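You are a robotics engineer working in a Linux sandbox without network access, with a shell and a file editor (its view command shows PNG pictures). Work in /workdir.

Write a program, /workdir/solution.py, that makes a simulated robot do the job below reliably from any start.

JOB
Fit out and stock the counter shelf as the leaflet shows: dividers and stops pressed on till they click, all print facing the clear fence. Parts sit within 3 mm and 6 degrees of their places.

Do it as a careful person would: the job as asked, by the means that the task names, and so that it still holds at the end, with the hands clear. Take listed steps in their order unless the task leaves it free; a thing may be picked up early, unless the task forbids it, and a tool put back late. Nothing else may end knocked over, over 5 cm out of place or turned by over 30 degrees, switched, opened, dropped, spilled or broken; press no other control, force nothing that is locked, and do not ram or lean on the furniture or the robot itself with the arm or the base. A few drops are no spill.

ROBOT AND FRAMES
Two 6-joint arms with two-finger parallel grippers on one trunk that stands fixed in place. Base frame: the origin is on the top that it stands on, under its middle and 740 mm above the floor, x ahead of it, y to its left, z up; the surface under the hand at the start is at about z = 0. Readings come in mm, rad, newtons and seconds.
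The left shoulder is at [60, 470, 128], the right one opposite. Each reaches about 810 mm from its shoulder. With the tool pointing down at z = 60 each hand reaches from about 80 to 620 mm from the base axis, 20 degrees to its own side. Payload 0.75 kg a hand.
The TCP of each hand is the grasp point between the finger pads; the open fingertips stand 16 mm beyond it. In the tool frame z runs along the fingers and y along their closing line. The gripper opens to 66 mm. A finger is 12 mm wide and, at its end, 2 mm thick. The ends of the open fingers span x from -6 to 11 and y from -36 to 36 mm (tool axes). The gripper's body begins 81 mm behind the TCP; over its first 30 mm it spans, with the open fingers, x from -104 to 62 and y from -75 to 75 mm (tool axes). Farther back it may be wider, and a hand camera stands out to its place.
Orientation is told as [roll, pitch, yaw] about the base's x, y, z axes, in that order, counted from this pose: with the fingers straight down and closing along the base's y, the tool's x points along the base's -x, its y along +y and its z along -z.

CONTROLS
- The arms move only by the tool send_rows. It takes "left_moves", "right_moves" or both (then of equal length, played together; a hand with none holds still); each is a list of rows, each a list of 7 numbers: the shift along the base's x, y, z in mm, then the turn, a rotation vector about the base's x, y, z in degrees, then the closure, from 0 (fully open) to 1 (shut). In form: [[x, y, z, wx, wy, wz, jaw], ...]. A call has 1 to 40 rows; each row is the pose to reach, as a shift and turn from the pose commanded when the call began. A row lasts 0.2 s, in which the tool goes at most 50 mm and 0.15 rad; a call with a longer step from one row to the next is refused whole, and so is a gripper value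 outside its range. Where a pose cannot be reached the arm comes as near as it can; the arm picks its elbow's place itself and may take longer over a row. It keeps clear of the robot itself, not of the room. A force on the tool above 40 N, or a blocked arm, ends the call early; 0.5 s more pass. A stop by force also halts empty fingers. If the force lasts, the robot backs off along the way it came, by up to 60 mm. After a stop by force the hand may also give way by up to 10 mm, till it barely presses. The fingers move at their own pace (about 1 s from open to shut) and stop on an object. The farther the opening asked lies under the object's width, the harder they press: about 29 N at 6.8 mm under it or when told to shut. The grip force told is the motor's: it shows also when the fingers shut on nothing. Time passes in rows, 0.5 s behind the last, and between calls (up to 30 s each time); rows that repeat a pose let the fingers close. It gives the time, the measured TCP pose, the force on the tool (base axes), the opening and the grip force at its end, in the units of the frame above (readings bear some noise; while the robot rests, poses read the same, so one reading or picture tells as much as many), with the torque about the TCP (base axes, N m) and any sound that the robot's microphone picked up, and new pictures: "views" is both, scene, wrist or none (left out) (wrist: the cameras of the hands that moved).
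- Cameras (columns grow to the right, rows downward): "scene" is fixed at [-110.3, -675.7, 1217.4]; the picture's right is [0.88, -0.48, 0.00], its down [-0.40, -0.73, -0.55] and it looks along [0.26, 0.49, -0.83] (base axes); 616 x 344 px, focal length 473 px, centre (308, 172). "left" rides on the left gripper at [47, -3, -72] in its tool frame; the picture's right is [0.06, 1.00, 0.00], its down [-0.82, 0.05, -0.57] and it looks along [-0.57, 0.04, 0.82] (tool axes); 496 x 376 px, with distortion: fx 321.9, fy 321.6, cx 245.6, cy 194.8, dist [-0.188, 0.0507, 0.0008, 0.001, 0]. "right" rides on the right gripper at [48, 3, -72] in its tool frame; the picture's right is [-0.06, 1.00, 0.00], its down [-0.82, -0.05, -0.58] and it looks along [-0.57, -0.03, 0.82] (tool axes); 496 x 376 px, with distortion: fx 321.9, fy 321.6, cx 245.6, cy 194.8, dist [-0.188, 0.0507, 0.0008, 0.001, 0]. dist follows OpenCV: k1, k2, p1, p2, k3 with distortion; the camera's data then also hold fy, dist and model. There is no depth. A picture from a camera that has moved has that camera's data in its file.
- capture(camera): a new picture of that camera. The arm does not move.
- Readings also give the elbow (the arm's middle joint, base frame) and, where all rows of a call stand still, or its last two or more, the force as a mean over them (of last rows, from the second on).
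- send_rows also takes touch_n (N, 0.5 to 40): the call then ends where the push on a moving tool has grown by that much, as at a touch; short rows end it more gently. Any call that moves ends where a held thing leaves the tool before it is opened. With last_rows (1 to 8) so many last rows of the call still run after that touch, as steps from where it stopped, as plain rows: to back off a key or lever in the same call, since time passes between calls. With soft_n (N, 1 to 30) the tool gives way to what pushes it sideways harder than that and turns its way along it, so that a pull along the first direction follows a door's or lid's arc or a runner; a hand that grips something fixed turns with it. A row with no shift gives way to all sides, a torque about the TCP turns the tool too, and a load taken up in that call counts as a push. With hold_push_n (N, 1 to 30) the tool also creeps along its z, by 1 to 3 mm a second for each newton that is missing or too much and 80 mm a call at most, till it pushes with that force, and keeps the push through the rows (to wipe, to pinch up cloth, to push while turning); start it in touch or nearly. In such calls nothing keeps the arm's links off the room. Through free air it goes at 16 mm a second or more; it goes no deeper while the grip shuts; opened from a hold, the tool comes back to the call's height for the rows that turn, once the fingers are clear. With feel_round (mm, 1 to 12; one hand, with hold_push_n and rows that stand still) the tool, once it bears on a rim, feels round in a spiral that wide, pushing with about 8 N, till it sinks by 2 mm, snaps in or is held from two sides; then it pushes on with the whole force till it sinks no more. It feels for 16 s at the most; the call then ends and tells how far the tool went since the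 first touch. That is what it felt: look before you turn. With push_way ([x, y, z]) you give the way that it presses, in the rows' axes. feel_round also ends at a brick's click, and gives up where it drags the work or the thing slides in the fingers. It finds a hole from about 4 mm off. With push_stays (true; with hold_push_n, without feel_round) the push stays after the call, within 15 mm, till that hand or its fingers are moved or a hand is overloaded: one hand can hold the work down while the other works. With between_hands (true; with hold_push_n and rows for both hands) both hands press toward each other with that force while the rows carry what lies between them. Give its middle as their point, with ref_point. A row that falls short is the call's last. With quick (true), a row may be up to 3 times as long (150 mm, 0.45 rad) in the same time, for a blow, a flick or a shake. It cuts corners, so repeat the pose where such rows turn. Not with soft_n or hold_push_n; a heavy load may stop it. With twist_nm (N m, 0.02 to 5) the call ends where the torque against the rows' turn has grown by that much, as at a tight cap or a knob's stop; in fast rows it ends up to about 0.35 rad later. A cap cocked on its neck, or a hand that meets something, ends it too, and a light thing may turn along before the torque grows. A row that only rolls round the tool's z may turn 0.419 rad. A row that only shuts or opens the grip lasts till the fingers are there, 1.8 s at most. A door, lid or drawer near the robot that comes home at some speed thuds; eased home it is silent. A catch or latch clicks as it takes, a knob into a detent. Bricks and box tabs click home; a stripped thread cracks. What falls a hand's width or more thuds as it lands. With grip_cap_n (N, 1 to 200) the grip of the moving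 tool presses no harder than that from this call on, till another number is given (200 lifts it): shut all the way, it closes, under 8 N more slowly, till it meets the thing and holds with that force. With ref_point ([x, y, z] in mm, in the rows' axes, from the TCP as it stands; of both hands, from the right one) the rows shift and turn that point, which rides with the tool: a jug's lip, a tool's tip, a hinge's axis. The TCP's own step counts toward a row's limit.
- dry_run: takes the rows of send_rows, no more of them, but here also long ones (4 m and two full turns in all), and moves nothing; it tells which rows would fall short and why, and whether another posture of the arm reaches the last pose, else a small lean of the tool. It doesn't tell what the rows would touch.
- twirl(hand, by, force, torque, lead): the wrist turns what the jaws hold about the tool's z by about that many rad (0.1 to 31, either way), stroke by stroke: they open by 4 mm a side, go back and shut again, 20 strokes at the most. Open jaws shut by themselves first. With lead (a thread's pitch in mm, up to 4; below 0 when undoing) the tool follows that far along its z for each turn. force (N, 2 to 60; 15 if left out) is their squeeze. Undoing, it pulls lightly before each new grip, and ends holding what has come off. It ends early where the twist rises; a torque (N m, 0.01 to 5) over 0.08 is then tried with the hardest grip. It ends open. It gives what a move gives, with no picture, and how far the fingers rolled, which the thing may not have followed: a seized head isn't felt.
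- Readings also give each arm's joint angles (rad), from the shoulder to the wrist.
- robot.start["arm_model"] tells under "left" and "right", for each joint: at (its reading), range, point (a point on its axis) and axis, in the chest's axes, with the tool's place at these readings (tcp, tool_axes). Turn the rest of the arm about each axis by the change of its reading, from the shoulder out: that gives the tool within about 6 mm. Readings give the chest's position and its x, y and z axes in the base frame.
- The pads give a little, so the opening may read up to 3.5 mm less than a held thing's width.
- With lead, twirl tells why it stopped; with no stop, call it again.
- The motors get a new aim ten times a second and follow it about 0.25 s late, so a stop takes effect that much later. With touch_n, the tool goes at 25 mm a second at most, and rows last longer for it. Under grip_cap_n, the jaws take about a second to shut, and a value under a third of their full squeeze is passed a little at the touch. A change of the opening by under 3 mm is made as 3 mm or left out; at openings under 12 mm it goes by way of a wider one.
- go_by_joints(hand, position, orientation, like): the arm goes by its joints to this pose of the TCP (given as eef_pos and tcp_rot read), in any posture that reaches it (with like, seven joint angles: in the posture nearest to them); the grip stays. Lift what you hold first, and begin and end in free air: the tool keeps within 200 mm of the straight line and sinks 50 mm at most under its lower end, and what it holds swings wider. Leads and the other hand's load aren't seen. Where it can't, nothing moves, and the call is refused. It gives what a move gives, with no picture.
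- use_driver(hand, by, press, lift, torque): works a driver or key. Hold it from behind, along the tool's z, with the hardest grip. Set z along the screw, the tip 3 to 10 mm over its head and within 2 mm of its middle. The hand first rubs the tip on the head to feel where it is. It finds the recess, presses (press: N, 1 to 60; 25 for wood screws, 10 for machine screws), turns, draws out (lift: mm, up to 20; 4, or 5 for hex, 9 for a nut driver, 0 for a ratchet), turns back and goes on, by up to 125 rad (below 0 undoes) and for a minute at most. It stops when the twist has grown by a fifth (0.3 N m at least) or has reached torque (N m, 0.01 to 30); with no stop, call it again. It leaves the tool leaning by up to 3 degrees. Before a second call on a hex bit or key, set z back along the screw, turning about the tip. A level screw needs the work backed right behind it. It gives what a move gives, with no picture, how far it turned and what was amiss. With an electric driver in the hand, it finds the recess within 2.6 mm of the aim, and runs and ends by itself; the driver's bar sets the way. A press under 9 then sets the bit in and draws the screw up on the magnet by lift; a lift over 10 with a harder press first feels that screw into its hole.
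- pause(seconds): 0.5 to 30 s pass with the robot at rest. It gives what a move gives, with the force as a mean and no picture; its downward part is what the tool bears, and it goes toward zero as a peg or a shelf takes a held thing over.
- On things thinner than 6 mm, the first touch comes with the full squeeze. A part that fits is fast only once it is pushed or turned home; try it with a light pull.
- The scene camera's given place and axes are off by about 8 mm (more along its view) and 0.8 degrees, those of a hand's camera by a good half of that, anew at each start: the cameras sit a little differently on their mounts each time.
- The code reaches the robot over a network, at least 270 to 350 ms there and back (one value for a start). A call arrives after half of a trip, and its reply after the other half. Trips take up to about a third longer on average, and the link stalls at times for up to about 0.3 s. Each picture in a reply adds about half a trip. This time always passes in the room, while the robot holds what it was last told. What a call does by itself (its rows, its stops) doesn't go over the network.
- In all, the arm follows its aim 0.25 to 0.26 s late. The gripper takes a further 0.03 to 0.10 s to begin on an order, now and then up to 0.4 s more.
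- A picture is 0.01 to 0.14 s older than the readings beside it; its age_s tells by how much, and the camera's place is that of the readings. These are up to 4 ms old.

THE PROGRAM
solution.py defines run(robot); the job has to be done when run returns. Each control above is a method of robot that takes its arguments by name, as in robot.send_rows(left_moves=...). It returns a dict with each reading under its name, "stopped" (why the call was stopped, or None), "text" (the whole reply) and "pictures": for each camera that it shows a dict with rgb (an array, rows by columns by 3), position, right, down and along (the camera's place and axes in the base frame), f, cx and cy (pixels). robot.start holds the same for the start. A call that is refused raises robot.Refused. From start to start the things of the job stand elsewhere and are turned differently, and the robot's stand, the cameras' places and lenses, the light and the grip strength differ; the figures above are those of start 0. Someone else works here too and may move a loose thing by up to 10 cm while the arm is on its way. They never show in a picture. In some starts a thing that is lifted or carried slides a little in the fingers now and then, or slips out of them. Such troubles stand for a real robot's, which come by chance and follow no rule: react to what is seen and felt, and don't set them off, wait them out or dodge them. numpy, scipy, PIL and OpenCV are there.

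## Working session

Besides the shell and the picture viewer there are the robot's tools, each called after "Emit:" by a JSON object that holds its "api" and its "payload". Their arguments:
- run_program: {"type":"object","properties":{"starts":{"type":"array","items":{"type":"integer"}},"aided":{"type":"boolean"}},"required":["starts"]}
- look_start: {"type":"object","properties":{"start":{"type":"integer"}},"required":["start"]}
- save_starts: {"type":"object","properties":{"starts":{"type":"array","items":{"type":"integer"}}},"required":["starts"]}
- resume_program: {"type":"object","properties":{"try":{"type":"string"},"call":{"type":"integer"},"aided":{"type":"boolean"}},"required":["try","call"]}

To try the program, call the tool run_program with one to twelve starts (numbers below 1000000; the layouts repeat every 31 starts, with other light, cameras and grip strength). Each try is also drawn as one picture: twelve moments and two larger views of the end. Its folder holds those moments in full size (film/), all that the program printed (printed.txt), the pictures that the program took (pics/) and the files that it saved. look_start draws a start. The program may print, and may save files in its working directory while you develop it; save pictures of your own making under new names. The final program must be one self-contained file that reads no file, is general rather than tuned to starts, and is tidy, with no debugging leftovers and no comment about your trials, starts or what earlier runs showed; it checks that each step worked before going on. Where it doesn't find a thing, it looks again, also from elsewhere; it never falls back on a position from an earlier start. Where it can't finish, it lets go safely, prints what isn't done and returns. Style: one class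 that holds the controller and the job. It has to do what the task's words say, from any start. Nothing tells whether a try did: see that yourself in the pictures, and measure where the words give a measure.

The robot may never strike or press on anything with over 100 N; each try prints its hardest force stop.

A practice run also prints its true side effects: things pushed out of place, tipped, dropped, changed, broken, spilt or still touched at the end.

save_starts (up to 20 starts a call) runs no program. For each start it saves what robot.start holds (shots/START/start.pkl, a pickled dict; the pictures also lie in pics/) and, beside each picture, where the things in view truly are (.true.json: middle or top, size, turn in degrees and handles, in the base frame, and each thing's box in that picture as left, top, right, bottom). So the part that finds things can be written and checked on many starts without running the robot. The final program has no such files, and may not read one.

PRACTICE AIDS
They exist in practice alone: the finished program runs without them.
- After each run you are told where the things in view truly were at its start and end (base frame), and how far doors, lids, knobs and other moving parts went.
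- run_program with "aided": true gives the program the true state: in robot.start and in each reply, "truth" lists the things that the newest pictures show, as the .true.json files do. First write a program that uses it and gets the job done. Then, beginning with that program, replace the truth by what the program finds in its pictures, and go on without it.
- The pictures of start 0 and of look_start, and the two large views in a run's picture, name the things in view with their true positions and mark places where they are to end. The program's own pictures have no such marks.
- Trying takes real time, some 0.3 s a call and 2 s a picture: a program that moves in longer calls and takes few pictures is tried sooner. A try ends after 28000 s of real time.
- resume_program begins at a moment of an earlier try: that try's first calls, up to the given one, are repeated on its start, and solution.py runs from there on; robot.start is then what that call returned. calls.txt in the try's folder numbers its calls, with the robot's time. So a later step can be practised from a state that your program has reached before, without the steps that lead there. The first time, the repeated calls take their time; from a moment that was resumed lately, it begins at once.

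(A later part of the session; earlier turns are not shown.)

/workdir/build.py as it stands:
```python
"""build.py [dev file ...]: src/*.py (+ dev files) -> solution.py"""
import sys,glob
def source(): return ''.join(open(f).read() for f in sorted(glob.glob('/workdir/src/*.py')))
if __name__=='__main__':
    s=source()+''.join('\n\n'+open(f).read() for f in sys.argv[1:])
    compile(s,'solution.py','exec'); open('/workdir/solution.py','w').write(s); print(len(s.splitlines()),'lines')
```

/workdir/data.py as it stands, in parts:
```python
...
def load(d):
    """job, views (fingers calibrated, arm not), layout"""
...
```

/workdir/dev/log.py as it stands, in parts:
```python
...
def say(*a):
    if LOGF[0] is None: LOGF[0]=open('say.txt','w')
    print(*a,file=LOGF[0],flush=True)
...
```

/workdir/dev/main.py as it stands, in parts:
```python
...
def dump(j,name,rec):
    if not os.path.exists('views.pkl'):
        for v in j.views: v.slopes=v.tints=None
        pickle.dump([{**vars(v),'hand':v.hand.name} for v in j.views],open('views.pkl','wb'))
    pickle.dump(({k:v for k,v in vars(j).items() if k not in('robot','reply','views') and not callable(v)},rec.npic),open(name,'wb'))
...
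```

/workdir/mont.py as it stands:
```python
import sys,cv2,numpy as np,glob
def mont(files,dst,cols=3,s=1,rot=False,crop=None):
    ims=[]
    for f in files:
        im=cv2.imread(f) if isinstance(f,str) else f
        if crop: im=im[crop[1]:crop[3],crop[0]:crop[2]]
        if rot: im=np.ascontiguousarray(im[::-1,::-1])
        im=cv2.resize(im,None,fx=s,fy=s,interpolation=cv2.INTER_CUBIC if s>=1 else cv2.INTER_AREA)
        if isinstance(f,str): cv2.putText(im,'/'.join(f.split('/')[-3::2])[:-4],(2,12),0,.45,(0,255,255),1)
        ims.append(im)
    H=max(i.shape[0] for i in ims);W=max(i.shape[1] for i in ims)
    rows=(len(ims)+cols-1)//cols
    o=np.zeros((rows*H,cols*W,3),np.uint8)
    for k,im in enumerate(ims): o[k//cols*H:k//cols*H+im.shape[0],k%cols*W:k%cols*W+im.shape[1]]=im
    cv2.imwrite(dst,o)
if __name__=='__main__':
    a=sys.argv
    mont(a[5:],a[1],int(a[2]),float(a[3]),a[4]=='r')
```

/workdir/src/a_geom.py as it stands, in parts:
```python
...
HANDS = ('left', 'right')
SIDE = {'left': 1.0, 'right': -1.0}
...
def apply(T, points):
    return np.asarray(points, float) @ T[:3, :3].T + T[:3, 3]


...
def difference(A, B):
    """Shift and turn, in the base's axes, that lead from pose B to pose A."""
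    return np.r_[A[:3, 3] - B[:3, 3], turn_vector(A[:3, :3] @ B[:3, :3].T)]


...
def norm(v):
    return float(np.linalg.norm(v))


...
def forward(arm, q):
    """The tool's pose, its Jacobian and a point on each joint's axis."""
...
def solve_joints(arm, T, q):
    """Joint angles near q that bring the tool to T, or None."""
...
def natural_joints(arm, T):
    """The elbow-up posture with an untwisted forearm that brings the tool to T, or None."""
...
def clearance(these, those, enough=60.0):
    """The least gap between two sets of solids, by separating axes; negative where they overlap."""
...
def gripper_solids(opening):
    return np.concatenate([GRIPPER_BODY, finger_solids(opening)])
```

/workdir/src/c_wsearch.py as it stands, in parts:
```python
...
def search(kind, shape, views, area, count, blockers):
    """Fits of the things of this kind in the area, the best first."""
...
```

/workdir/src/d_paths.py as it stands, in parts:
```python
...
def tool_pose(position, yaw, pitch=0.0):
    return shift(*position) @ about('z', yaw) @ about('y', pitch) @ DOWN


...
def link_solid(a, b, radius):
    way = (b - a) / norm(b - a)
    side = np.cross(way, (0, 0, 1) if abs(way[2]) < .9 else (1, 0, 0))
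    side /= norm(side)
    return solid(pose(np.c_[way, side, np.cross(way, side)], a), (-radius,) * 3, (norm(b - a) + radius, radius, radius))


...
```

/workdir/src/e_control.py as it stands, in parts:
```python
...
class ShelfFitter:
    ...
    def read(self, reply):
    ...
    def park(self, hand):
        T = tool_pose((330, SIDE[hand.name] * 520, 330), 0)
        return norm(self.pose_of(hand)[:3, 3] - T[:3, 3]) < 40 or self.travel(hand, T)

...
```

```bash
cd /workdir; for d in runs/027*; do echo $d; grep -E "TROUBLE|FAILED|END|Error|False|^plan" $d/say.txt | cut -c1-150; done
```

```text
runs/027_start0
plan(stop ) -> way(8.0 leftg(x0 c0.0) > rightg(x0 c0.0) meet[300  14 128])
plan(stop ) -> way(8.0 leftg(x0 c0.0) > rightg(x0 c0.0) meet[300  14 128])
plan(stop ) -> way(9.0 leftg(x0 c1.0) > rightg(x0 c0.0) meet[370  74 129])
plan(divider ) -> way(8.4 leftg(x0 c0.4) spot[420   0   0])
plan(divider ) -> way(0.2 rightg(x0 c0.1) > rightg(x0 c0.1))
plan(divider ) -> way(8.4 leftg(x0 c0.4) spot[420   0   0])
plan(divider ) -> way(0.2 rightg(x0 c0.1) > rightg(x0 c0.1))
plan(divider ) -> way(0.0 leftg(x0 c0.0) > leftg(x0 c0.0))
plan(divider ) -> way(0.0 leftg(x0 c0.0) > leftg(x0 c0.0))
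plan(fence ) -> way(10.7 rightg(x85 c5.3) > rightg(x85 c5.3))
plan(green ) -> way(0.0 rightg(x0 c0.0) > rightg(x0 c0.0))
plan(blue ) -> way(0.0 rightg(x0 c0.0) > rightg(x0 c0.0))
plan(red ) -> way(0.0 rightg(x0 c0.0) > rightg(x0 c0.0))
  TROUBLE no path to the place of the red
plan(red ) -> way(0.0 rightg(x0 c0.0) > rightg(x0 c0.0))
plan(header ) -> way(0.0 rightg(x0 c0.0) > rightg(x0 c0.0))
  TROUBLE the header does not go home
plan(header ) -> way(0.0 rightg(x0 c0.0) > rightg(x0 c0.0))
  TROUBLE the header does not go home
plan(header ) -> way(0.0 rightg(x0 c0.0) > rightg(x0 c0.0))
  TROUBLE the header does not go home
plan(header ) -> way(0.0 rightg(x0 c0.0) > rightg(x0 c0.0))
  TROUBLE the header does not go home
plan(header ) -> way(0.0 rightg(x-0 c0.0) > rightg(x-0 c0.0))
  TROUBLE the header does not go home
END {'header': 1} 626 138 1230.1
runs/027_start1
plan(stop ) -> way(8.0 leftg(x0 c0.0) > rightg(x0 c0.0) meet[300  14 128])
plan(stop ) -> way(8.4 leftg(x0 c0.0) > rightg(x0 c0.4) meet[298  14 128])
  send left False None None [ 0.8 -1.1  1.4] OOR #156
  TROUBLE the stop is out of reach
plan(stop ) -> way(8.4 leftg(x0 c0.0) > rightg(x0 c0.4) meet[298  14 128])
  send left False None None [-0.4 -0.8  0.7] OOR #160
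  TROUBLE the stop is out of reach
plan(stop ) -> way(8.4 leftg(x0 c0.0) > rightg(x0 c0.4) meet[298  14 128])
  send left False None None [-1.3  0.8  1.4] OOR #164
  TROUBLE the stop is out of reach
plan(stop ) -> way(8.4 leftg(x0 c0.0) > rightg(x0 c0.4) meet[298  14 128])
  send left False None None [ 0.1 -1.3  0.7] OOR #166
  TROUBLE no path to the stop
plan(stop ) -> way(8.4 leftg(x0 c0.0) > rightg(x0 c0.4) meet[298  14 128])
  send left False None None [ 0.9 -1.1  1.7] OOR #168
  TROUBLE no path to the stop
plan(stop ) -> way(8.4 leftg(x0 c0.0) > rightg(x0 c0.4) meet[298  14 128])
  send left False None None [0.5 0.9 1.6] OOR #170
  TROUBLE no path to the stop
plan(stop ) -> way(8.4 leftg(x0 c0.0) > rightg(x0 c0.4) meet[298  14 128])
  send left False None None [ 0.6 -0.8  1.9] OOR #174
  TROUBLE the stop is out of reach
END {'stop': 2, 'divider': 4, 'fence': 1, 'green': 1, 'blue': 1, 'red': 1, 'header': 1} 177 61 395.6
runs/027_start2
plan(stop ) -> way(9.4 leftg(x0 c0.4) > rightg(x0 c1.0) meet[297  12 127])
  enter(right [89  1 18] view52) -> False
  enter(right [89  1 18] view54) -> False
    send right False None None [-0.2 -0.6  0.3] OOR #164
    send right False None None [ 0.5 -0.9  0.7] OOR #165
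    send right False None None [ 0.  -0.9  0.3] OOR #166
    send right False None None [-1.7  4.   2.5] OOR #167
  enter(right [89  1 18] view56) -> False
  enter(right [89  1 18] view58) -> False
    send right False None None [ 0.3 -1.1 -1.6] OOR #185
    send right False None None [-0.3  0.6 -1. ] OOR #186
  enter(right [89  1 18] view60) -> False
    send right False None None [0.1 0.9 0.2] OOR #191
  enter(right [89  1 18] view62) -> False
  TROUBLE the stop does not go in
plan(stop ) -> way(9.0 rightg(x-0 c0.0) spot[300 -60   0])
plan(stop ) -> way(2.0 rightg(x0 c1.0) > rightg(x0 c1.0))
  click_home(right [89  1 18]) -> False
  TROUBLE the stop did not click
plan(stop ) -> way(0.0 rightg(x-1 c0.0) > rightg(x-1 c0.0))
plan(stop ) -> way(80.0 rightg(x0 c0.0) spot[290 -42  10])
plan(stop ) -> way(8.0 leftg(x0 c0.0) > rightg(x0 c0.0) meet[300  14 128])
plan(stop ) -> way(80.0 rightg(x0 c0.0) spot[290 -42  10])
plan(stop ) -> way(8.0 leftg(x0 c0.0) > rightg(x0 c0.0) meet[300  14 128])
  enter(right [-79   1  18] view94) -> False
plan(divider ) -> way(8.0 rightg(x0 c4.0) > rightg(x0 c4.0))
    refit divider v102r 0.37/258 [ 0.5  0.5 -3. ] [-3.7  5.   0.3] FAILED
    refit divider v102r 0.39/241 [  1.4   2.4 -19.6] [0.8 1.3 0.3] FAILED
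plan(divider ) -> way(0.0 rightg(x0 c0.0) > rightg(x0 c0.0))
    refit divider v107r 0.27/239 [-1.5 -1.  -5.6] [-6.6  9.   0. ] FAILED
    refit divider v107r 0.43/250 [-1.2 -0.9  2.4] [ 0.8 -0.9 -0.1] FAILED
  click_home(right [-134    0   18]) -> False
  TROUBLE the divider did not click
plan(divider ) -> way(0.0 rightg(x1 c0.0) > rightg(x1 c0.0))
  refit shelf v108r 0.25/221 [-6.6  5.   0.6] [-0.3 -0.2  6.1] FAILED
  TROUBLE the shelf is not where it was
  search_again(shelf False) #476 t982 r497
    send right False stopped in row 7 (right hand): the held thing left the tool; the commanded pose is now the measured one None [1.2 0.8 1. ]  #477
plan(divider ) -> way(0.0 rightg(x1 c0.0) > rightg(x1 c0.0))
  refit shelf v135r 0.01/271 [-1.9  1.6 -0.1] [-0.   0.   0.5] FAILED
  TROUBLE the shelf is not where it was
  search_again(shelf False) #533 t1113 r536
  search_again(divider False) #541 t1132 r543
    refit divider v142r 0.20/242 [-2.6  9.  -0.5] [0.5 0.1 6.2] FAILED
plan(divider ) -> way(0.0 rightg(x0 c0.0) > rightg(x0 c0.0))
  refit shelf v238r 0.00/314 [-2.1  5.8 -0.4] [-0.   0.1  1.2] FAILED
  TROUBLE the shelf is not where it was
  search_again(shelf False) #753 t1641 r798
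plan(divider ) -> way(0.0 rightg(x0 c0.0) > rightg(x0 c0.0))
  refit shelf v265r 0.01/265 [-2.7  5.  -0.4] [0.  0.  0.5] FAILED
  TROUBLE the shelf is not where it was
  search_again(shelf False) #811 t1774 r895
plan(divider ) -> way(0.0 rightg(x0 c0.0) > rightg(x0 c0.0))
  refit shelf v292r 0.01/278 [-4.   1.9 -0.3] [-0.  -0.   1.9] FAILED
  TROUBLE the shelf is not where it was
  search_again(shelf False) #869 t1908 r993
plan(divider ) -> way(0.0 rightg(x0 c0.0) > rightg(x0 c0.0))
  refit shelf v319r 0.01/298 [8.3 0.2 0.4] [-0.1 -0.1  4.6] FAILED
  TROUBLE the shelf is not where it was
  search_again(shelf False) #927 t2042 r1090
plan(divider ) -> way(0.0 rightg(x0 c0.0) > rightg(x0 c0.0))
  refit shelf v346r 0.01/263 [-3.3  3.4 -0.1] [-0.  -0.   0.8] FAILED
  TROUBLE the shelf is not where it was
  search_again(shelf False) #985 t2176 r1185
END {'divider': 3, 'fence': 1, 'green': 1, 'blue': 1, 'red': 1, 'header': 1} 1041 372 2303.5
runs/027_start3
plan(stop ) -> way(8.1 leftg(x0 c0.0) > rightg(x0 c0.1) meet[299  14 128])
plan(stop ) -> way(8.0 leftg(x0 c0.0) > rightg(x0 c0.0) meet[300  14 128])
plan(stop ) -> way(8.4 rightg(x0 c0.4) > leftg(x0 c0.0) meet[300 -13 127])
```

```bash
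cd /workdir && sed -n '/v105/,/#533/p' runs/027_start2/say.txt | cut -c1-150 | head -50; echo; sed -n '/== header/,$p' runs/027_start0/say.txt | cut -c1-150 | head -40; python3 - <<'EOF'
import pickle
for d,ns in (('027_start1',(156,166)),('027_start2',(164,191))):
    C=pickle.load(open(f'/workdir/runs/{d}/log.pkl','rb'))
    for n in ns:
        r=C[n][2]; h=list(C[n][1])[0].split('_')[0]; print(d,n,[l for l in r['text'].split('\n') if 'reach' in l], r[h+'_joint angles'], r[h+'_eef_pos'])
print(C[0][2]['arm_model']['left']['range'])
EOF
```

```text
  refit shelf v105r 0.76/323 [-3.2 -0.8 -1.8] [-0.2  0.6 -0.3] 
  refit divider v105r 0.56/66 [ 0.  -0.   0.2] [-0.  -0.1 -0.1] 
  measure None [-130.3   -4.3  106.8] [ -1.4   2.9 -88.9]  true [-129.2   -2.6  107. ] yaw 1 tilt 3
  glide 1 [-0.1  1.5 16.3] yaw -0.26 F [0.1 1.4 0.8]
    refit shelf v107r 0.68/202 [-0.2 -0.5  1.1] [-0.4 -0.2  0.1] 
    refit divider v107r 0.27/239 [-1.5 -1.  -5.6] [-6.6  9.   0. ] FAILED
    refit divider v107r 0.43/250 [-1.2 -0.9  2.4] [ 0.8 -0.9 -0.1] FAILED
    measure view106 [-133.4    3.6   58.5] [  2.    1.2 -90.5]  true [-132.5    4.8   61. ] yaw -1 tilt 0
    glide 1 [-1.1 -2.1 15.2] yaw -0.48 F [3.1 1.3 0.3]
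    settle 4 [-0.3 -0.2 10.5] yaw 0.16 F [-1.4 -1.  -2.4]
    glide 1 [-0.3 -2.9  7.2] yaw -0.18 F [ 0.8 -0.2  5.7]
    press (7, 0) [-0.3  0.4  6. ] yaw -0.12 F [1.4 1.1 0.6]
    press (7, 2) [-0.5  1.3  4.9] yaw -0.23 F [ 0.5 -0.3  0.2]
    press (7, 3.5) [0.5 0.1 4.2] yaw -0.23 F [ 0.9 -0.1  1.3]
  enter(right [-134    0   18] view106) -> True
    press (8,) [0.3 0.8 3.6] yaw -0.28 F [ 1.3 -0.5  3. ]
    press (14,) [-0.2  1.5  1.7] yaw -0.11 F [ 1.5 -0.4  3.3]
    press (19,) [-0.1  0.9 -0.3] yaw -0.10 F [2.6 0.4 2. ]
    press (24,) [-0.1  0.7 -1.2] yaw -0.10 F [ 2.9 -0.3 14.8]
    press (30,) [-0.3  0.5 -1.5] yaw -0.10 F [ 1.8  0.2 19.3]
    send right True None snap [ 1.1  0.6 -1.1]  #471
    press (0,) [-0.6 -0.3 -2.5] yaw -0.10 F [ 1.1  0.6 -1.1]
  click_home(right [-134    0   18]) -> False
  TROUBLE the divider did not click
recover() #471 t971 r491
== divider #472
plan(divider ) -> way(0.0 rightg(x1 c0.0) > rightg(x1 c0.0))
insert(right [-133    0   18]) #472 t973 r492
  refit shelf v108r 0.25/221 [-6.6  5.   0.6] [-0.3 -0.2  6.1] FAILED
  TROUBLE the shelf is not where it was
recover() #475 t979 r496
  search_again(shelf False) #476 t982 r497
    send right False stopped in row 7 (right hand): the held thing left the tool; the commanded pose is now the measured one None [1.2 0.8 1. ]  #477
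  search_again(shelf True) #483 t994 r502
== divider #531
plan(divider ) -> way(0.0 rightg(x1 c0.0) > rightg(x1 c0.0))
insert(right [-133    0   18]) #531 t1109 r535
  refit shelf v135r 0.01/271 [-1.9  1.6 -0.1] [-0.   0.   0.5] FAILED
  TROUBLE the shelf is not where it was
recover() #533 t1113 r536

== header #534
  read_print(header) #534 t1066 r540
    refit holder v121r 0.83/240 [-4.   6.6  2.7] [ 0.3 -0.4 -0.5] 
plan(header ) -> way(0.0 rightg(x0 c0.0) > rightg(x0 c0.0))
pick_up(right header g(x0 c0.0)) #538 t1077 r545
  refit holder v122r 0.64/232 [ 3.5 -3.7 -1.2] [ 0.2 -0.5 -0.2] 
  refit holder v123r 0.67/230 [-0.1 -0.6  0.7] [ 0.1 -0.1  0.1] 
insert(right [ 0 67 18]) #549 t1096 r552
  refit shelf v124r 0.66/722 [ 0.5 -3.4 -4.1] [-0.3  0.2 -0.2] 
  refit header v124r 0.67/50 [-0.   0.6 -0.7] [ 0.6 -0.1 -0.2] 
  measure None [ -9.   66.6 132.2] [0.9 0.4 0.7]  true [ -9.  67. 128.] yaw 1 tilt 1
  glide 1 [ 1.9  0.3 30.7] yaw -0.15 F [3.3 3.9 0.9]
    refit shelf v126r 0.67/708 [-0.   0.3  0.3] [ 0.1 -0.   0.1] 
    refit header v126r 0.71/50 [-0.  -0.2 -0.4] [-0.1  0.  -0. ] 
    measure view125 [  3.2  67.3 116.2] [ 0.1  0.1 -0.4]  true [  3.  67. 112.] yaw 0 tilt 1
    glide 1 [ 1.3  0.8 24.3] yaw -0.24 F [-0.5  0.4  1.1]
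    settle 1 [-0.  -0.1 22.9] yaw -0.08 F [ 0.  -0.2  0.9]
    glide 1 [-0.6  0.3 15.2] yaw -0.05 F [-0.2  1.6  1.1]
  enter(right [ 0 67 18] view125) -> True
  glide 1 [-0.9  1.4  3.5] yaw 0.25 F [ 0.9  0.7 11.2]
  TROUBLE the header does not go home
recover() #559 t1114 r561
== header #560
plan(header ) -> way(0.0 rightg(x0 c0.0) > rightg(x0 c0.0))
insert(right [ 0 67 18]) #560 t1116 r563
  refit shelf v127r 0.64/758 [-0.2 -0.1 -0.6] [-0. -0. -0.] 
  refit header v127r 0.74/50 [-0.   0.4 -0.3] [ 0.5  0.  -0.1] 
  measure None [ -0.6  66.7 129.5] [0.  0.5 0.2]  true [ -1.  67. 126.] yaw 0 tilt 1
  glide 1 [-1.5  0.6 29.2] yaw 0.06 F [1.1 1.3 1.1]
    refit shelf v129r 0.65/701 [0.1 0.2 0.2] [ 0.2 -0.  -0.1] 
    refit header v129r 0.73/50 [-0.  -0.1 -0.1] [0. 0. 0.] 
    measure view128 [ -0.7  66.9 113.3] [-0.2  0.1  0.2]  true [ -1.  67. 110.] yaw 0 tilt 1
    glide 1 [-0.1  2.4 24.8] yaw -0.52 F [4.4 5.  2.2]
    settle 5 [-0.3 -0.2 23.7] yaw -0.10 F [2.3 4.2 3.5]
    glide 1 [ 0.8  1.7 14.7] yaw 0.01 F [-0.8  2.2  1.2]
  enter(right [ 0 67 18] view128) -> True
  glide 1 [-0.3  1.6  3.3] yaw -0.07 F [ 1.1  1.2 12.9]
  TROUBLE the header does not go home
recover() #575 t1141 r577
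== header #576
027_start1 156 ["left hand out of reach, approached as far as the arm can: row 2 (row 2: the arm would meet the robot's body; short by 14.0 mm and 0.017 rad)"] [0.11, -0.578, 0.0, 2.663, 0.04, 1.045, 0.895] [207.4, 446.7, 64.4]
027_start1 166 ["left hand out of reach, approached as far as the arm can: row 1 (row 1: the arm would meet the robot's body; short by 4.0 mm and 0.0 rad)"] [0.073, -0.585, 0.0, 2.66, 0.058, 1.054, 0.852] [208.5, 449.1, 66.9]
027_start2 164 ["right hand out of reach, approached as far as the arm can: row 1 (row 1: the arm would meet the robot's body; short by 4.0 mm and 0.0 rad)"] [1.34, -0.133, 0.0, 2.309, 0.216, 0.876, -0.993] [93.2, -184.1, 66.5]
027_start2 191 ["right hand out of reach, approached as far as the arm can: row 1 (row 1: the arm would meet the robot's body; short by 5.0 mm and 0.0 rad)"] [1.351, -0.117, 0.0, 2.288, 0.183, 0.899, -0.944] [94.9, -182.9, 66.5]
[[-3.05433, 3.05433], [-1.81514, 1.22173], [0.0, 0.0], [0.03491, 3.10669], [-3.05433, 3.05433], [-1.8326, 2.19911], [-3.05433, 3.05433]]
```

```bash
cd /workdir && cat > dev/x4.py <<'EOF'
def run(robot):
    import re
    j=ShelfFitter(robot); out=[]; rng=np.random.default_rng(1)
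    for h in j.hands: j.park(h)
    t0=time.time()
    for n in range(700):
        h=j.hands[n%2]; s=SIDE[h.name]
        mode=n//2%2
        yaw=rng.uniform(-180,180); pitch=rng.choice([0,0,0,15,-15,30,-30]); z=rng.choice([20,60,100,180])
        if mode==0:
            a=rng.uniform(-40,80); d=np.array([np.cos(np.radians(a)),-s*np.sin(np.radians(a)),0]); o=np.array([60,s*470,z]); p0,p1=o+300*d,o+60*d
        else:
            y=s*rng.uniform(-100,300); p0,p1=np.array([260,y,z]),np.array([-40,y,z])
        T0=tool_pose(p0,yaw,pitch); q=natural_joints(h.model,T0)
        if q is None: continue
        start=forward(h.model,h.aim)[0]
        qs=list(np.linspace(h.q,q,5)[1:]); Ts=[forward(h.model,x)[0] for x in qs]+[tool_pose(p0+(p1-p0)*k,yaw,pitch) for k in np.linspace(0,1,31)[1:]]
        rows=[[*map(float,np.r_[e[:3],np.degrees(e[3:])]),0.] for e in [difference(T,start) for T in Ts]]
        try: r=robot.dry_run(**{h.name+'_moves':rows})
        except robot.Refused as e: say('refused',e); continue
        out.append((h.name,mode,q,Ts,r['text']))
        if len(out)<4: say(r['text'][:1500],list(r))
    say(len(out),time.time()-t0); pickle.dump((out,[h.model for h in j.hands]),open('dry.pkl','wb'))
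EOF
python3 build.py dev/log.py dev/x4.py
```

```text
1761 lines
```

Emit:
{"api": "run_program", "payload": {"starts": [1]}}

```text
start 1: the program ran to its end; ended at 222 s after 599 calls; force stops 0; side effects: none; picture: runs/028_start1/film.png
truly, at the start (base frame, mm): counter shelf middle [289.0, -5.0, 19.0], turned 87.0 degrees; front fence middle [460.0, -142.0, 25.0], turned -89.0 degrees; header board middle [508.0, -142.0, 76.0], turned -89.0 degrees; dish bar pack middle [43.0, -153.0, 34.0], turned 173.0 degrees; freshener pack middle [310.0, -240.0, 45.0], turned -66.0 degrees; rose soap pack middle [153.0, -308.0, 38.0], turned 97.0 degrees; lane divider middle [362.0, 202.0, 28.0], turned -106.0 degrees; lane divider middle [284.0, 254.0, 28.0], turned -93.0 degrees; lane divider middle [295.0, 305.0, 28.0], turned -94.0 degrees; lane divider middle [289.0, 360.0, 28.0], turned -104.0 degrees; back stop middle [112.0, 105.0, 6.0], turned -43.0 degrees; back stop middle [490.0, 306.0, 6.0], turned -57.0 degrees; back stop middle [195.0, 440.0, 6.0], turned -44.0 degrees; figure four tile middle [325.0, 517.0, 35.0], turned -90.0 degrees; figure three tile middle [395.0, 493.0, 35.0], turned -90.0 degrees; figure five tile middle [325.0, 565.0, 35.0], turned -90.0 degrees
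truly, at the end (base frame, mm): counter shelf middle [289.0, -5.0, 19.0], turned 87.0 degrees; front fence middle [460.0, -142.0, 25.0], turned -89.0 degrees; header board middle [508.0, -142.0, 76.0], turned -89.0 degrees; dish bar pack middle [43.0, -153.0, 34.0], turned 173.0 degrees; freshener pack middle [310.0, -240.0, 45.0], turned -66.0 degrees; rose soap pack middle [153.0, -308.0, 38.0], turned 97.0 degrees; lane divider middle [362.0, 202.0, 28.0], turned -106.0 degrees; lane divider middle [284.0, 254.0, 28.0], turned -93.0 degrees; lane divider middle [295.0, 305.0, 28.0], turned -94.0 degrees; lane divider middle [289.0, 360.0, 28.0], turned -104.0 degrees; back stop middle [112.0, 105.0, 6.0], turned -43.0 degrees; back stop middle [490.0, 306.0, 6.0], turned -57.0 degrees; back stop middle [195.0, 440.0, 6.0], turned -44.0 degrees; figure four tile middle [325.0, 517.0, 35.0], turned -90.0 degrees; figure five tile middle [325.0, 565.0, 35.0], turned -90.0 degrees; figure one tile middle [395.0, 541.0, 35.0], turned -90.0 degrees
```

```bash
cd /workdir && cut -c1-700 runs/028_start1/say.txt | head -20; python3 mont.py v/m.png 3 1.2 n runs/027_start0/v125.jpg runs/027_start0/v126.jpg runs/027_start2/v101.jpg runs/027_start2/v102.jpg runs/027_start2/v106.jpg runs/027_start2/v107.jpg
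```

```text
every row is in reach ['stopped', 'text', 'every row is in reach', 'pictures']
right hand would fall short: row 25, 26, 27, 28, 29, 30, 31, 32, 33, 34 (row 25: the arm would meet the robot's body; short by 9.0 mm and 0.0 rad; no clear posture reaches the last pose from here) ['stopped', 'text', 'right hand would fall short', 'pictures']
right hand would fall short: row 4, 5, 6, 7, 8, 9, 10, 11, 12, 13, 14, 15, 16, 17, 18, 19, 20, 21, 22, 23, 24, 25, 26, 27, 28, 29, 30, 31, 32, 33, 34 (row 4: joint 6 at its end (1 is at the shoulder); short by 20.0 mm and 0.855 rad; no clear posture reaches the last pose from here) ['stopped', 'text', 'right hand would fall short', 'pictures']
597 220.79354977607727
```

View /workdir/v/m.png

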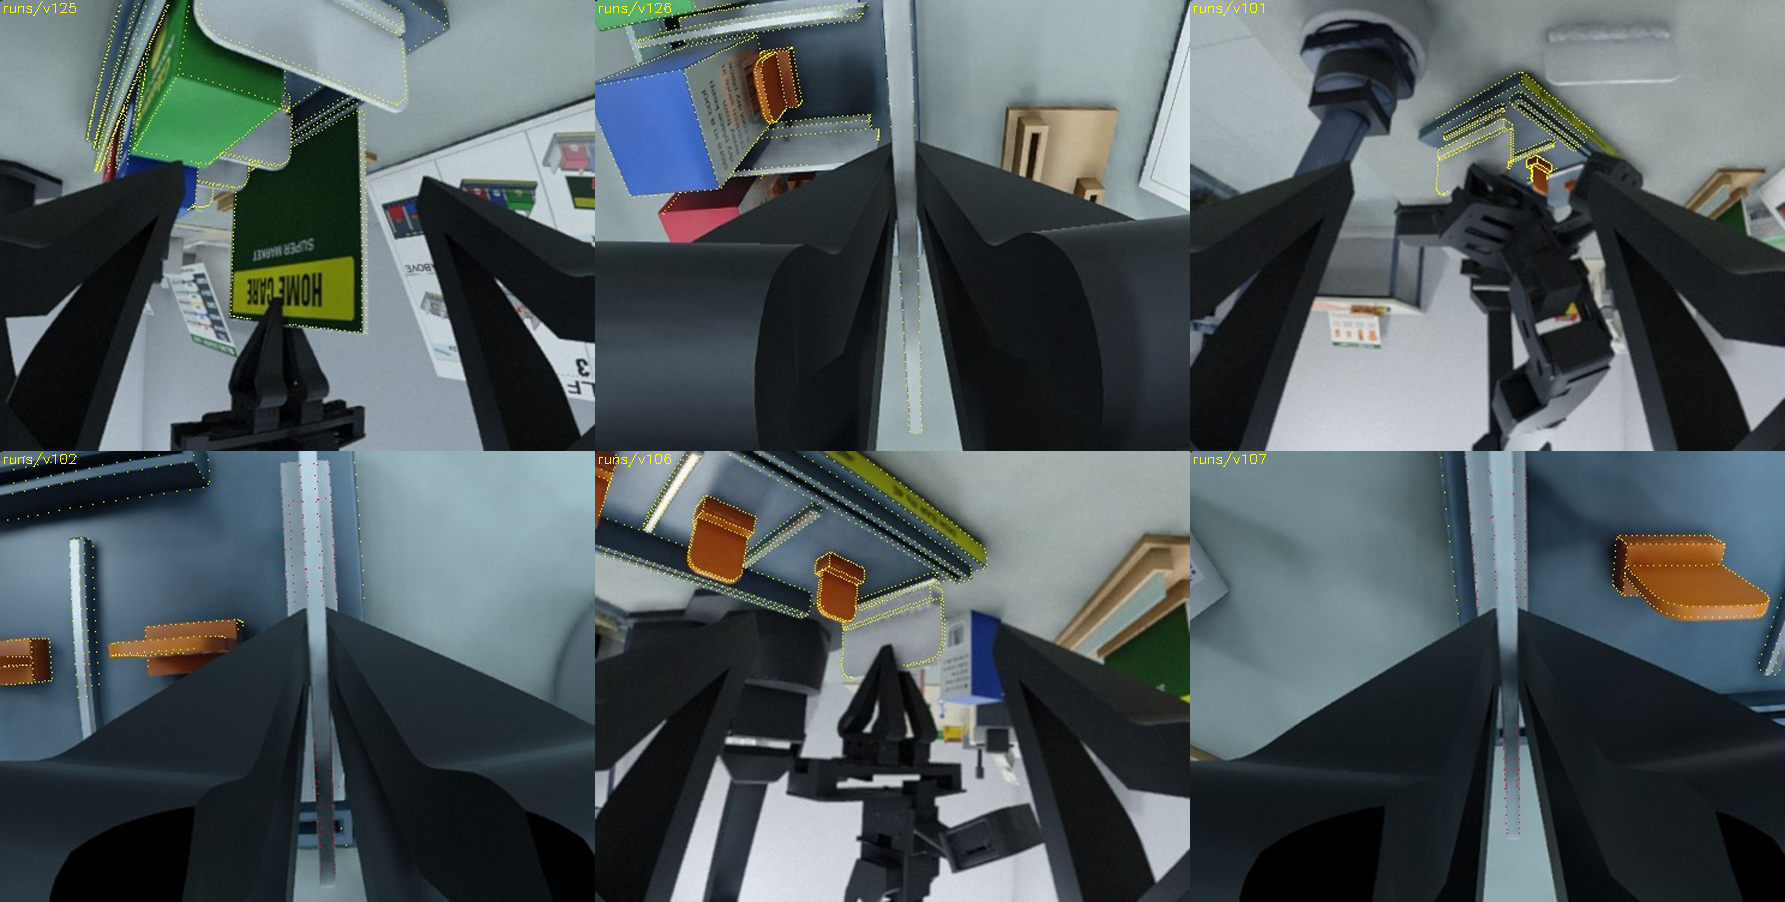

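```bash
cd /workdir && cat > u2.py <<'EOF'
exec(open('data.py').read())
import re,collections
out,models=pickle.load(open('runs/028_start1/dry.pkl','rb')); arms=dict(zip(HANDS,models))
print(collections.Counter(re.sub(r'row [\d, ]+','',t).split(';')[0][5:] for *_,t in out))
D=[]
for name,mode,q,Ts,t in out:
    arm=Record(**{**vars(arms[name]),'limits':np.array([[-3,3],[-1.8,1.2],[.1,3.1],[-3,3],[-1.8,2.2],[-3.05,3.05]])})
    m=re.search(r"\(row (\d+): ([^;]*);",t)
    k=int(m.group(1))-1 if m else 99
    if m and (k<5): continue
    for i in range(4,min(k+1,34)):
        q=solve_joints(arm,Ts[i],q)
        if q is None: break
        if i==k and 'body' not in m.group(2): break
        D.append((name,mode,q,Ts[i],i==k,i==k-1 and 'body' in m.group(2)))
pickle.dump((D,arms),open('dry_d.pkl','wb'))
G=gripper_solids(66)
def cyl(T,centre,z1):
    # least horizontal distance of gripper corners below z1 from an axis
    c=np.array(list(itertools.product((-1,0,1),repeat=3))); P=np.vstack([apply(T@b,c) for b in G]); 
    return np.hypot(np.linalg.norm(P[:,:2]-centre,axis=1),np.maximum(P[:,2]-z1,0)).min()
for name,mode,q,T,bad,last in [d for d in D if d[4]][:110]:
    s=SIDE[name]; J=forward(arms[name],q)[2]
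    print(name[0],mode,T[:3,3].round(),q.round(2).tolist(),'base %.0f'%cyl(T,(60,s*470),165),'trunk %.0f'%cyl(T,(0,0),800),'upper %.0f'%clearance(T@G,[link_solid(J[1],J[2],1)],200),'wrist',J[4].round())
EOF
python3 u2.py
```

```text
Counter({" hand would fall short: (: the arm would meet the robot's body": 237, "hand would fall short: (: the arm would meet the robot's body": 234, ' row is in reach': 54, ' hand would fall short: (: joint 6 at its end (1 is at the shoulder)': 42, 'hand would fall short: (: joint 6 at its end (1 is at the shoulder)': 30})
r 0 [ 190. -445.   60.] [0.19, -0.64, 2.71, -0.0, 1.07, -2.63] base 37 trunk 391 upper 41 wrist [ 190. -445.  260.]
r 0 [ 254. -441.   20.] [0.53, -0.45, 2.9, -0.9, 0.49, 1.58] base 57 trunk 377 upper 61 wrist [ 158. -413.  193.]
l 1 [140. 200.  60.] [1.37, 0.07, 2.11, -0.13, 1.2, -0.43] base 236 trunk 95 upper 200 wrist [125. 151. 253.]
r 1 [  70. -292.   60.] [1.42, -0.64, 2.74, 0.12, 0.8, 2.72] base 28 trunk 256 upper 32 wrist [  80. -343.  253.]
r 0 [ 119. -225.   20.] [1.09, -0.24, 2.74, 0.99, 0.37, 1.6] base 94 trunk 229 upper 77 wrist [ 136. -324.  193.]
l 1 [130. 149.  20.] [1.36, 0.14, 2.14, 0.0, 0.86, 1.46] base 252 trunk 137 upper 200 wrist [130. 149. 220.]
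r 1 [ 100. -267.  100.] [1.38, -0.41, 2.42, -0.0, 1.13, -0.36] base 144 trunk 164 upper 143 wrist [ 100. -267.  300.]
l 0 [187. 436. 100.] [1.09, -1.03, 2.81, -0.53, 1.28, -1.67] base 28 trunk 360 upper 35 wrist [ 91. 411. 273.]
l 1 [ 10. 236.  60.] [1.39, -0.34, 2.63, 0.72, 0.77, 1.46] base 133 trunk 184 upper 128 wrist [ 93. 291. 233.]
r 1 [ 170. -201.  100.] [1.35, -0.17, 2.23, -0.29, 1.03, 1.44] base 205 trunk 177 upper 189 wrist [ 119. -204.  293.]
l 0 [105. 430. 180.] [1.41, -0.98, 2.46, -0.2, 1.84, -0.84] base 21 trunk 296 upper 40 wrist [ 74. 388. 373.]
r 0 [ 164. -314.   20.] [0.43, -0.33, 2.82, 0.83, 0.73, -2.02] base 88 trunk 295 upper 71 wrist [ 187. -411.  193.]
l 1 [130. 242.  20.] [1.39, 0.03, 2.33, -0.16, 1.01, -0.45] base 189 trunk 123 upper 191 wrist [111. 194. 213.]
r 1 [220. -89. 180.] [1.36, 0.39, 1.28, -0.42, 1.79, -0.93] base 361 trunk 90 upper 200 wrist [156. -12. 353.]
l 0 [216. 351.  20.] [0.15, -0.33, 2.82, 0.86, 0.68, -1.97] base 94 trunk 352 upper 76 wrist [201. 449. 193.]
l 1 [ 90. 222. 100.] [1.37, -0.42, 2.45, 0.14, 0.88, -0.5] base 166 trunk 148 upper 168 wrist [101. 272. 293.]
r 1 [ 30. -93.  20.] [1.38, 0.29, 2.04, 0.68, 0.92, -1.98] base 290 trunk 47 upper 200 wrist [ 127. -115.  193.]
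l 0 [242. 362.  60.] [0.43, -0.65, 2.82, 0.26, 0.47, 2.7] base 39 trunk 363 upper 31 wrist [163. 423. 233.]
r 0 [ 208. -475.   60.] [-0.04, -0.56, 2.67, 0.0, 1.03, 2.07] base 69 trunk 447 upper 67 wrist [ 208. -475.  260.]
l 1 [90. 59. 20.] [1.37, 0.2, 2.18, 0.75, 0.41, 1.93] base 250 trunk 75 upper 200 wrist [126. 152. 193.]
l 0 [152. 461. 100.] [0.1, -0.92, 2.68, -0.0, 1.38, -2.38] base 36 trunk 374 upper 34 wrist [152. 461. 300.]
r 0 [ 158. -450.  100.] [0.59, -0.73, 2.63, -0.19, 1.42, -0.78] base 35 trunk 335 upper 36 wrist [ 166. -399.  293.]
l 0 [206. 494.  20.] [-0.16, -0.43, 2.76, 0.0, 0.81, 2.96] base 28 trunk 454 upper 26 wrist [206. 494. 220.]
l 1 [100.  50.  20.] [1.35, 0.22, 2.15, 0.72, 0.41, 1.98] base 258 trunk 74 upper 200 wrist [132. 145. 193.]
r 1 [ 90. -82. 100.] [1.37, 0.13, 1.87, 0.29, 1.08, 1.73] base 300 trunk 76 upper 200 wrist [ 136. -107.  293.]
r 0 [ 208. -459.   60.] [0.07, -0.56, 2.67, 0.0, 1.03, 0.92] base 82 trunk 440 upper 77 wrist [ 208. -459.  260.]
l 1 [160.  14.  20.] [1.36, 0.52, 1.53, -0.0, 1.09, -1.1] base 392 trunk 65 upper 200 wrist [160.  13. 220.]
r 1 [  70. -131.   60.] [1.37, -0.1, 2.4, 0.65, 0.49, 2.01] base 178 trunk 126 upper 170 wrist [ 109. -223.  233.]
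r 0 [  99. -361.  100.] [0.93, -1.03, 2.74, 0.18, 1.23, -0.74] base 40 trunk 281 upper 45 wrist [ 102. -412.  293.]
r 1 [120.  47.  20.] [1.36, 0.72, 1.19, 0.27, 1.28, 1.34] base 445 trunk 84 upper 200 wrist [172.  43. 213.]
r 0 [ 167. -514.  100.] [0.53, -0.78, 2.73, -0.48, 1.44, -1.04] base 27 trunk 367 upper 33 wrist [ 156. -414.  273.]
r 1 [ 190. -193.   20.] [1.37, 0.3, 2.02, -0.4, 1.23, -0.6] base 249 trunk 98 upper 200 wrist [ 133. -111.  193.]
l 0 [212. 503.  60.] [-0.58, -0.18, 2.48, 0.3, 1.29, -2.69] base 104 trunk 492 upper 92 wrist [251. 595. 233.]
r 0 [  95. -318.   60.] [1.04, -0.65, 2.74, 0.29, 0.95, -1.26] base 74 trunk 239 upper 69 wrist [ 123. -361.  253.]
l 1 [ 50. 109. 100.] [1.37, -0.06, 2.18, 0.62, 0.81, 1.77] base 238 trunk 95 upper 200 wrist [121. 179. 273.]
r 1 [ 100. -276.   60.] [1.37, -0.36, 2.53, 0.0, 0.97, 2.57] base 93 trunk 231 upper 80 wrist [ 100. -276.  260.]
r 0 [ 183. -458.  100.] [0.98, -0.8, 2.73, -0.51, 1.39, 2.0] base 29 trunk 336 upper 37 wrist [ 120. -381.  273.]
l 1 [220. -93. 100.] [1.34, 0.72, 0.92, -0.15, 1.29, 0.63] base 498 trunk 130 upper 200 wrist [182. -58. 293.]
r 1 [210. -14. 180.] [1.36, 0.39, 1.22, -0.26, 1.49, 1.41] base 406 trunk 110 upper 200 wrist [158. -12. 373.]
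l 0 [218. 512.  60.] [0.35, -0.4, 2.67, -0.55, 1.12, 2.22] base 83 trunk 401 upper 82 wrist [217. 412. 233.]
r 0 [ 216. -480.   20.] [-0.06, -0.39, 2.73, -0.0, 0.8, -2.61] base 54 trunk 413 upper 50 wrist [ 216. -480.  220.]
r 1 [ 130. -152.  180.] [1.35, -0.1, 1.84, 0.0, 1.4, 0.69] base 270 trunk 125 upper 200 wrist [ 130. -152.  380.]
l 0 [210. 583. 180.] [-1.14, -0.48, 2.28, 0.47, 1.58, -2.06] base 132 trunk 561 upper 140 wrist [146. 659. 353.]
r 0 [ 186. -431.   60.] [0.13, -0.42, 2.61, 0.12, 1.19, 0.4] base 90 trunk 412 upper 80 wrist [ 235. -448.  253.]
l 1 [130. 125.  20.] [1.37, 0.21, 2.05, -0.0, 0.89, -0.97] base 280 trunk 62 upper 200 wrist [130. 125. 220.]
r 1 [ 180. -142.  180.] [1.35, 0.05, 1.69, -0.23, 1.52, 2.08] base 289 trunk 129 upper 200 wrist [ 141. -109.  373.]
l 0 [131. 425. 100.] [0.56, -0.96, 2.7, 0.0, 1.41, 2.83] base 42 trunk 372 upper 20 wrist [131. 425. 300.]
l 1 [ 30. 116. 180.] [1.38, -0.11, 1.95, 0.54, 1.2, -1.46] base 272 trunk 67 upper 200 wrist [119. 161. 353.]
r 1 [ 130. -145.  100.] [1.36, 0.01, 2.0, -0.0, 1.13, -0.36] base 269 trunk 91 upper 200 wrist [ 130. -145.  300.]
l 0 [172. 373.  20.] [0.35, -0.06, 2.55, 0.3, 1.13, -2.78] base 97 trunk 357 upper 90 wrist [269. 394. 193.]
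l 1 [130. -42. 100.] [1.36, 0.47, 1.35, 0.21, 1.14, -0.88] base 435 trunk 63 upper 200 wrist [159.   0. 293.]
r 1 [170.  46.  60.] [1.36, 0.39, 1.71, 0.01, 0.52, -0.01] base 383 trunk 83 upper 200 wrist [150. -51. 233.]
r 0 [  99. -327.   60.] [1.31, -0.56, 2.67, 0.0, 1.03, 1.07] base 75 trunk 266 upper 65 wrist [  99. -327.  260.]
l 0 [169. 530.  60.] [-0.57, -0.43, 2.61, 0.05, 1.22, -2.99] base 36 trunk 465 upper 42 wrist [207. 565. 253.]
r 0 [ 199. -490.   60.] [-0.14, -0.6, 2.69, -0.0, 1.05, -0.77] base 80 trunk 449 upper 77 wrist [ 199. -490.  260.]
l 1 [120. 196.  20.] [1.36, -0.12, 2.51, -0.02, 0.49, 0.04] base 191 trunk 154 upper 170 wrist [108. 247. 213.]
l 0 [146. 503. 100.] [0.05, -0.47, 2.57, -0.19, 1.54, -0.34] base 54 trunk 442 upper 49 wrist [236. 460. 273.]
r 0 [ 181. -540.   20.] [-0.53, -0.46, 2.78, 0.0, 0.83, 0.19] base 76 trunk 509 upper 73 wrist [ 181. -540.  220.]
l 1 [140.  85.  60.] [1.37, 0.24, 1.83, -0.0, 1.07, -0.42] base 330 trunk 91 upper 200 wrist [140.  85. 260.]
l 0 [211. 553.  20.] [-1.02, -0.13, 2.63, 0.53, 1.0, 0.65] base 100 trunk 542 upper 99 wrist [165. 642. 193.]
r 0 [ 152. -469.  180.] [1.79, -1.25, 2.57, -0.52, 2.01, -1.3] base 56 trunk 391 upper 33 wrist [  55. -446.  353.]
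l 1 [150.  36.  60.] [1.37, 0.39, 1.6, -0.0, 1.15, -0.94] base 372 trunk 59 upper 200 wrist [150.  36. 260.]
l 0 [164. 521. 100.] [-0.45, -0.8, 2.64, 0.0, 1.3, 2.23] base 45 trunk 469 upper 46 wrist [164. 521. 300.]
r 0 [ 197. -546.   60.] [-0.05, -0.23, 2.53, -0.37, 1.26, 2.57] base 95 trunk 487 upper 88 wrist [ 272. -480.  233.]
l 1 [140. -87. 100.] [1.35, 0.67, 1.01, 0.22, 1.32, 2.14] base 459 trunk 92 upper 200 wrist [175. -49. 293.]
r 1 [  40. -266.  180.] [1.43, -0.86, 2.48, 0.28, 1.06, -0.58] base 123 trunk 211 upper 138 wrist [  75. -359.  353.]
l 0 [146. 502. 100.] [-0.61, -0.69, 2.62, 0.12, 1.45, 0.43] base 52 trunk 477 upper 48 wrist [171. 547. 293.]
l 1 [240.  40. 180.] [1.34, 0.62, 0.89, -0.43, 1.94, 2.16] base 413 trunk 126 upper 199 wrist [179. -39. 353.]
r 1 [170.  34.  20.] [1.36, 0.68, 1.25, -0.0, 1.21, -0.25] base 451 trunk 96 upper 200 wrist [170.  34. 220.]
l 0 [142. 428. 100.] [0.8, -0.72, 2.63, -0.15, 1.45, -0.57] base 39 trunk 310 upper 38 wrist [151. 377. 293.]
r 0 [ 175. -406.   60.] [0.51, -0.64, 2.71, 0.0, 1.07, 0.51] base 73 trunk 366 upper 55 wrist [ 175. -406.  260.]
l 0 [207. 450.  60.] [0.14, -0.56, 2.67, 0.0, 1.03, 0.89] base 83 trunk 432 upper 79 wrist [207. 450. 260.]
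r 0 [ 146. -420.  100.] [1.06, -1.0, 2.73, -0.26, 1.37, -1.7] base 17 trunk 345 upper 25 wrist [  98. -403.  293.]
l 1 [160. -15.  20.] [1.37, 0.61, 1.37, -0.0, 1.16, -1.36] base 418 trunk 55 upper 200 wrist [160. -16. 220.]
l 0 [159. 396.  20.] [0.7, -0.29, 2.68, -0.04, 1.01, -0.11] base 79 trunk 335 upper 81 wrist [194. 357. 213.]
r 0 [ 201. -553.   20.] [-0.53, -0.36, 2.71, 0.0, 0.8, 2.32] base 92 trunk 513 upper 83 wrist [ 201. -553.  220.]
l 1 [120. 222. 100.] [1.36, 0.11, 1.97, -0.04, 1.58, -0.06] base 234 trunk 118 upper 200 wrist [134. 123. 273.]
r 1 [ 110. -230.   60.] [1.37, -0.19, 2.38, 0.0, 0.95, 2.83] base 125 trunk 191 upper 119 wrist [ 110. -230.  260.]
l 0 [185. 279.  20.] [0.62, -0.27, 2.77, 0.95, 0.53, 1.35] base 99 trunk 300 upper 94 wrist [188. 379. 193.]
r 0 [ 200. -371.   20.] [1.11, -0.11, 2.6, -0.5, 1.02, -0.62] base 103 trunk 250 upper 101 wrist [ 152. -284.  193.]
l 1 [80. 98. 20.] [1.38, 0.1, 2.34, 0.81, 0.35, -1.25] base 220 trunk 66 upper 186 wrist [113. 192. 193.]
r 1 [ 140. -116.   60.] [1.35, 0.16, 1.96, 0.0, 1.03, 1.21] base 285 trunk 118 upper 200 wrist [ 140. -116.  260.]
r 0 [ 136. -475.  100.] [-0.06, -1.01, 2.71, -0.0, 1.44, -2.66] base 35 trunk 392 upper 35 wrist [ 136. -475.  300.]
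l 1 [180.  51.  60.] [1.37, 0.5, 1.44, -0.17, 1.4, -0.64] base 382 trunk 95 upper 200 wrist [156.   4. 253.]
l 1 [140.  76.  60.] [1.37, 0.27, 1.79, -0.0, 1.08, -0.76] base 338 trunk 54 upper 200 wrist [140.  76. 260.]
r 1 [ 170. -170.   60.] [1.38, -0.17, 2.48, -0.63, 0.46, 1.07] base 179 trunk 167 upper 155 wrist [ 103. -244.  233.]
l 0 [208. 400.  60.] [0.44, -0.49, 2.63, -0.0, 1.01, -1.42] base 87 trunk 330 upper 86 wrist [208. 400. 260.]
l 1 [130.  43. 180.] [1.34, 0.11, 1.61, 0.16, 1.2, 2.5] base 312 trunk 81 upper 200 wrist [149.  91. 373.]
r 1 [  40. -292.  180.] [1.39, -0.65, 2.32, 0.26, 1.43, -1.43] base 115 trunk 225 upper 127 wrist [  89. -309.  373.]
l 0 [207. 454.  60.] [-0.2, -0.46, 2.63, 0.25, 1.11, -2.23] base 73 trunk 408 upper 72 wrist [224. 503. 253.]
r 0 [ 212. -551.   60.] [-1.09, -0.41, 2.68, 0.58, 1.08, -2.14] base 86 trunk 524 upper 84 wrist [ 137. -616.  233.]
l 1 [150.  54. 100.] [1.36, 0.29, 1.62, 0.0, 1.24, 1.21] base 349 trunk 99 upper 200 wrist [150.  54. 300.]
r 1 [ 50. -20.  60.] [1.37, 0.45, 1.6, 0.56, 1.22, -1.92] base 373 trunk 12 upper 200 wrist [150. -28. 233.]
l 0 [215. 490.  60.] [-0.13, -0.53, 2.65, 0.0, 1.02, 1.85] base 76 trunk 468 upper 74 wrist [215. 490. 260.]
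l 1 [200. 185.  60.] [1.36, 0.24, 1.95, -0.4, 1.33, 2.45] base 259 trunk 117 upper 192 wrist [139. 105. 233.]
r 0 [ 142. -528.  100.] [-0.12, -0.83, 2.68, -0.25, 1.4, 2.01] base 26 trunk 446 upper 34 wrist [ 166. -483.  293.]
l 1 [190. 297.  20.] [1.37, -0.04, 2.52, -0.6, 0.96, -0.77] base 141 trunk 190 upper 140 wrist [106. 242. 193.]
l 0 [214. 443.  60.] [-0.11, -0.42, 2.61, 0.25, 1.11, 0.9] base 86 trunk 448 upper 84 wrist [235. 490. 253.]
r 0 [ 205. -413.   60.] [0.38, -0.53, 2.65, -0.0, 1.02, -0.93] base 89 trunk 358 upper 72 wrist [ 205. -412.  260.]
l 1 [150. 113.  60.] [1.36, 0.5, 1.52, -0.07, 1.64, -0.13] base 344 trunk 87 upper 200 wrist [157.  14. 233.]
l 1 [170. -45.  60.] [1.36, 0.68, 1.11, -0.0, 1.35, -1.13] base 451 trunk 101 upper 200 wrist [170. -45. 260.]
l 0 [158. 451. 100.] [0.19, -0.88, 2.67, 0.0, 1.35, 1.55] base 28 trunk 414 upper 35 wrist [158. 451. 300.]
r 1 [150. -44.  60.] [1.36, 0.37, 1.64, -0.0, 1.13, -0.25] base 371 trunk 76 upper 200 wrist [150. -44. 260.]
r 0 [ 151. -458.  100.] [-0.47, -1.02, 2.73, 0.26, 1.41, 1.61] base 10 trunk 424 upper 18 wrist [ 124. -502.  293.]
l 1 [160.   6. 180.] [1.36, 0.41, 1.15, -0.0, 1.58, 0.02] base 420 trunk 83 upper 200 wrist [160.   6. 380.]
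r 1 [ 110. -205.  180.] [1.37, 0.06, 1.75, 0.01, 1.86, 0.03] base 254 trunk 113 upper 200 wrist [ 132. -108.  353.]
l 0 [124. 373. 100.] [1.24, -0.6, 2.57, -0.15, 1.39, 2.59] base 62 trunk 292 upper 63 wrist [111. 323. 293.]
r 0 [ 120. -380.  100.] [0.52, -0.99, 2.73, 0.25, 1.31, 1.91] base 24 trunk 353 upper 39 wrist [ 127. -431.  293.]
l 0 [199. 490.  60.] [0.2, -0.2, 2.51, -0.24, 1.32, 2.78] base 93 trunk 440 upper 78 wrist [276. 427. 233.]
l 1 [100.  24.  20.] [1.37, 0.48, 1.63, 0.3, 1.07, -1.8] base 372 trunk 18 upper 200 wrist [151.  31. 213.]
```

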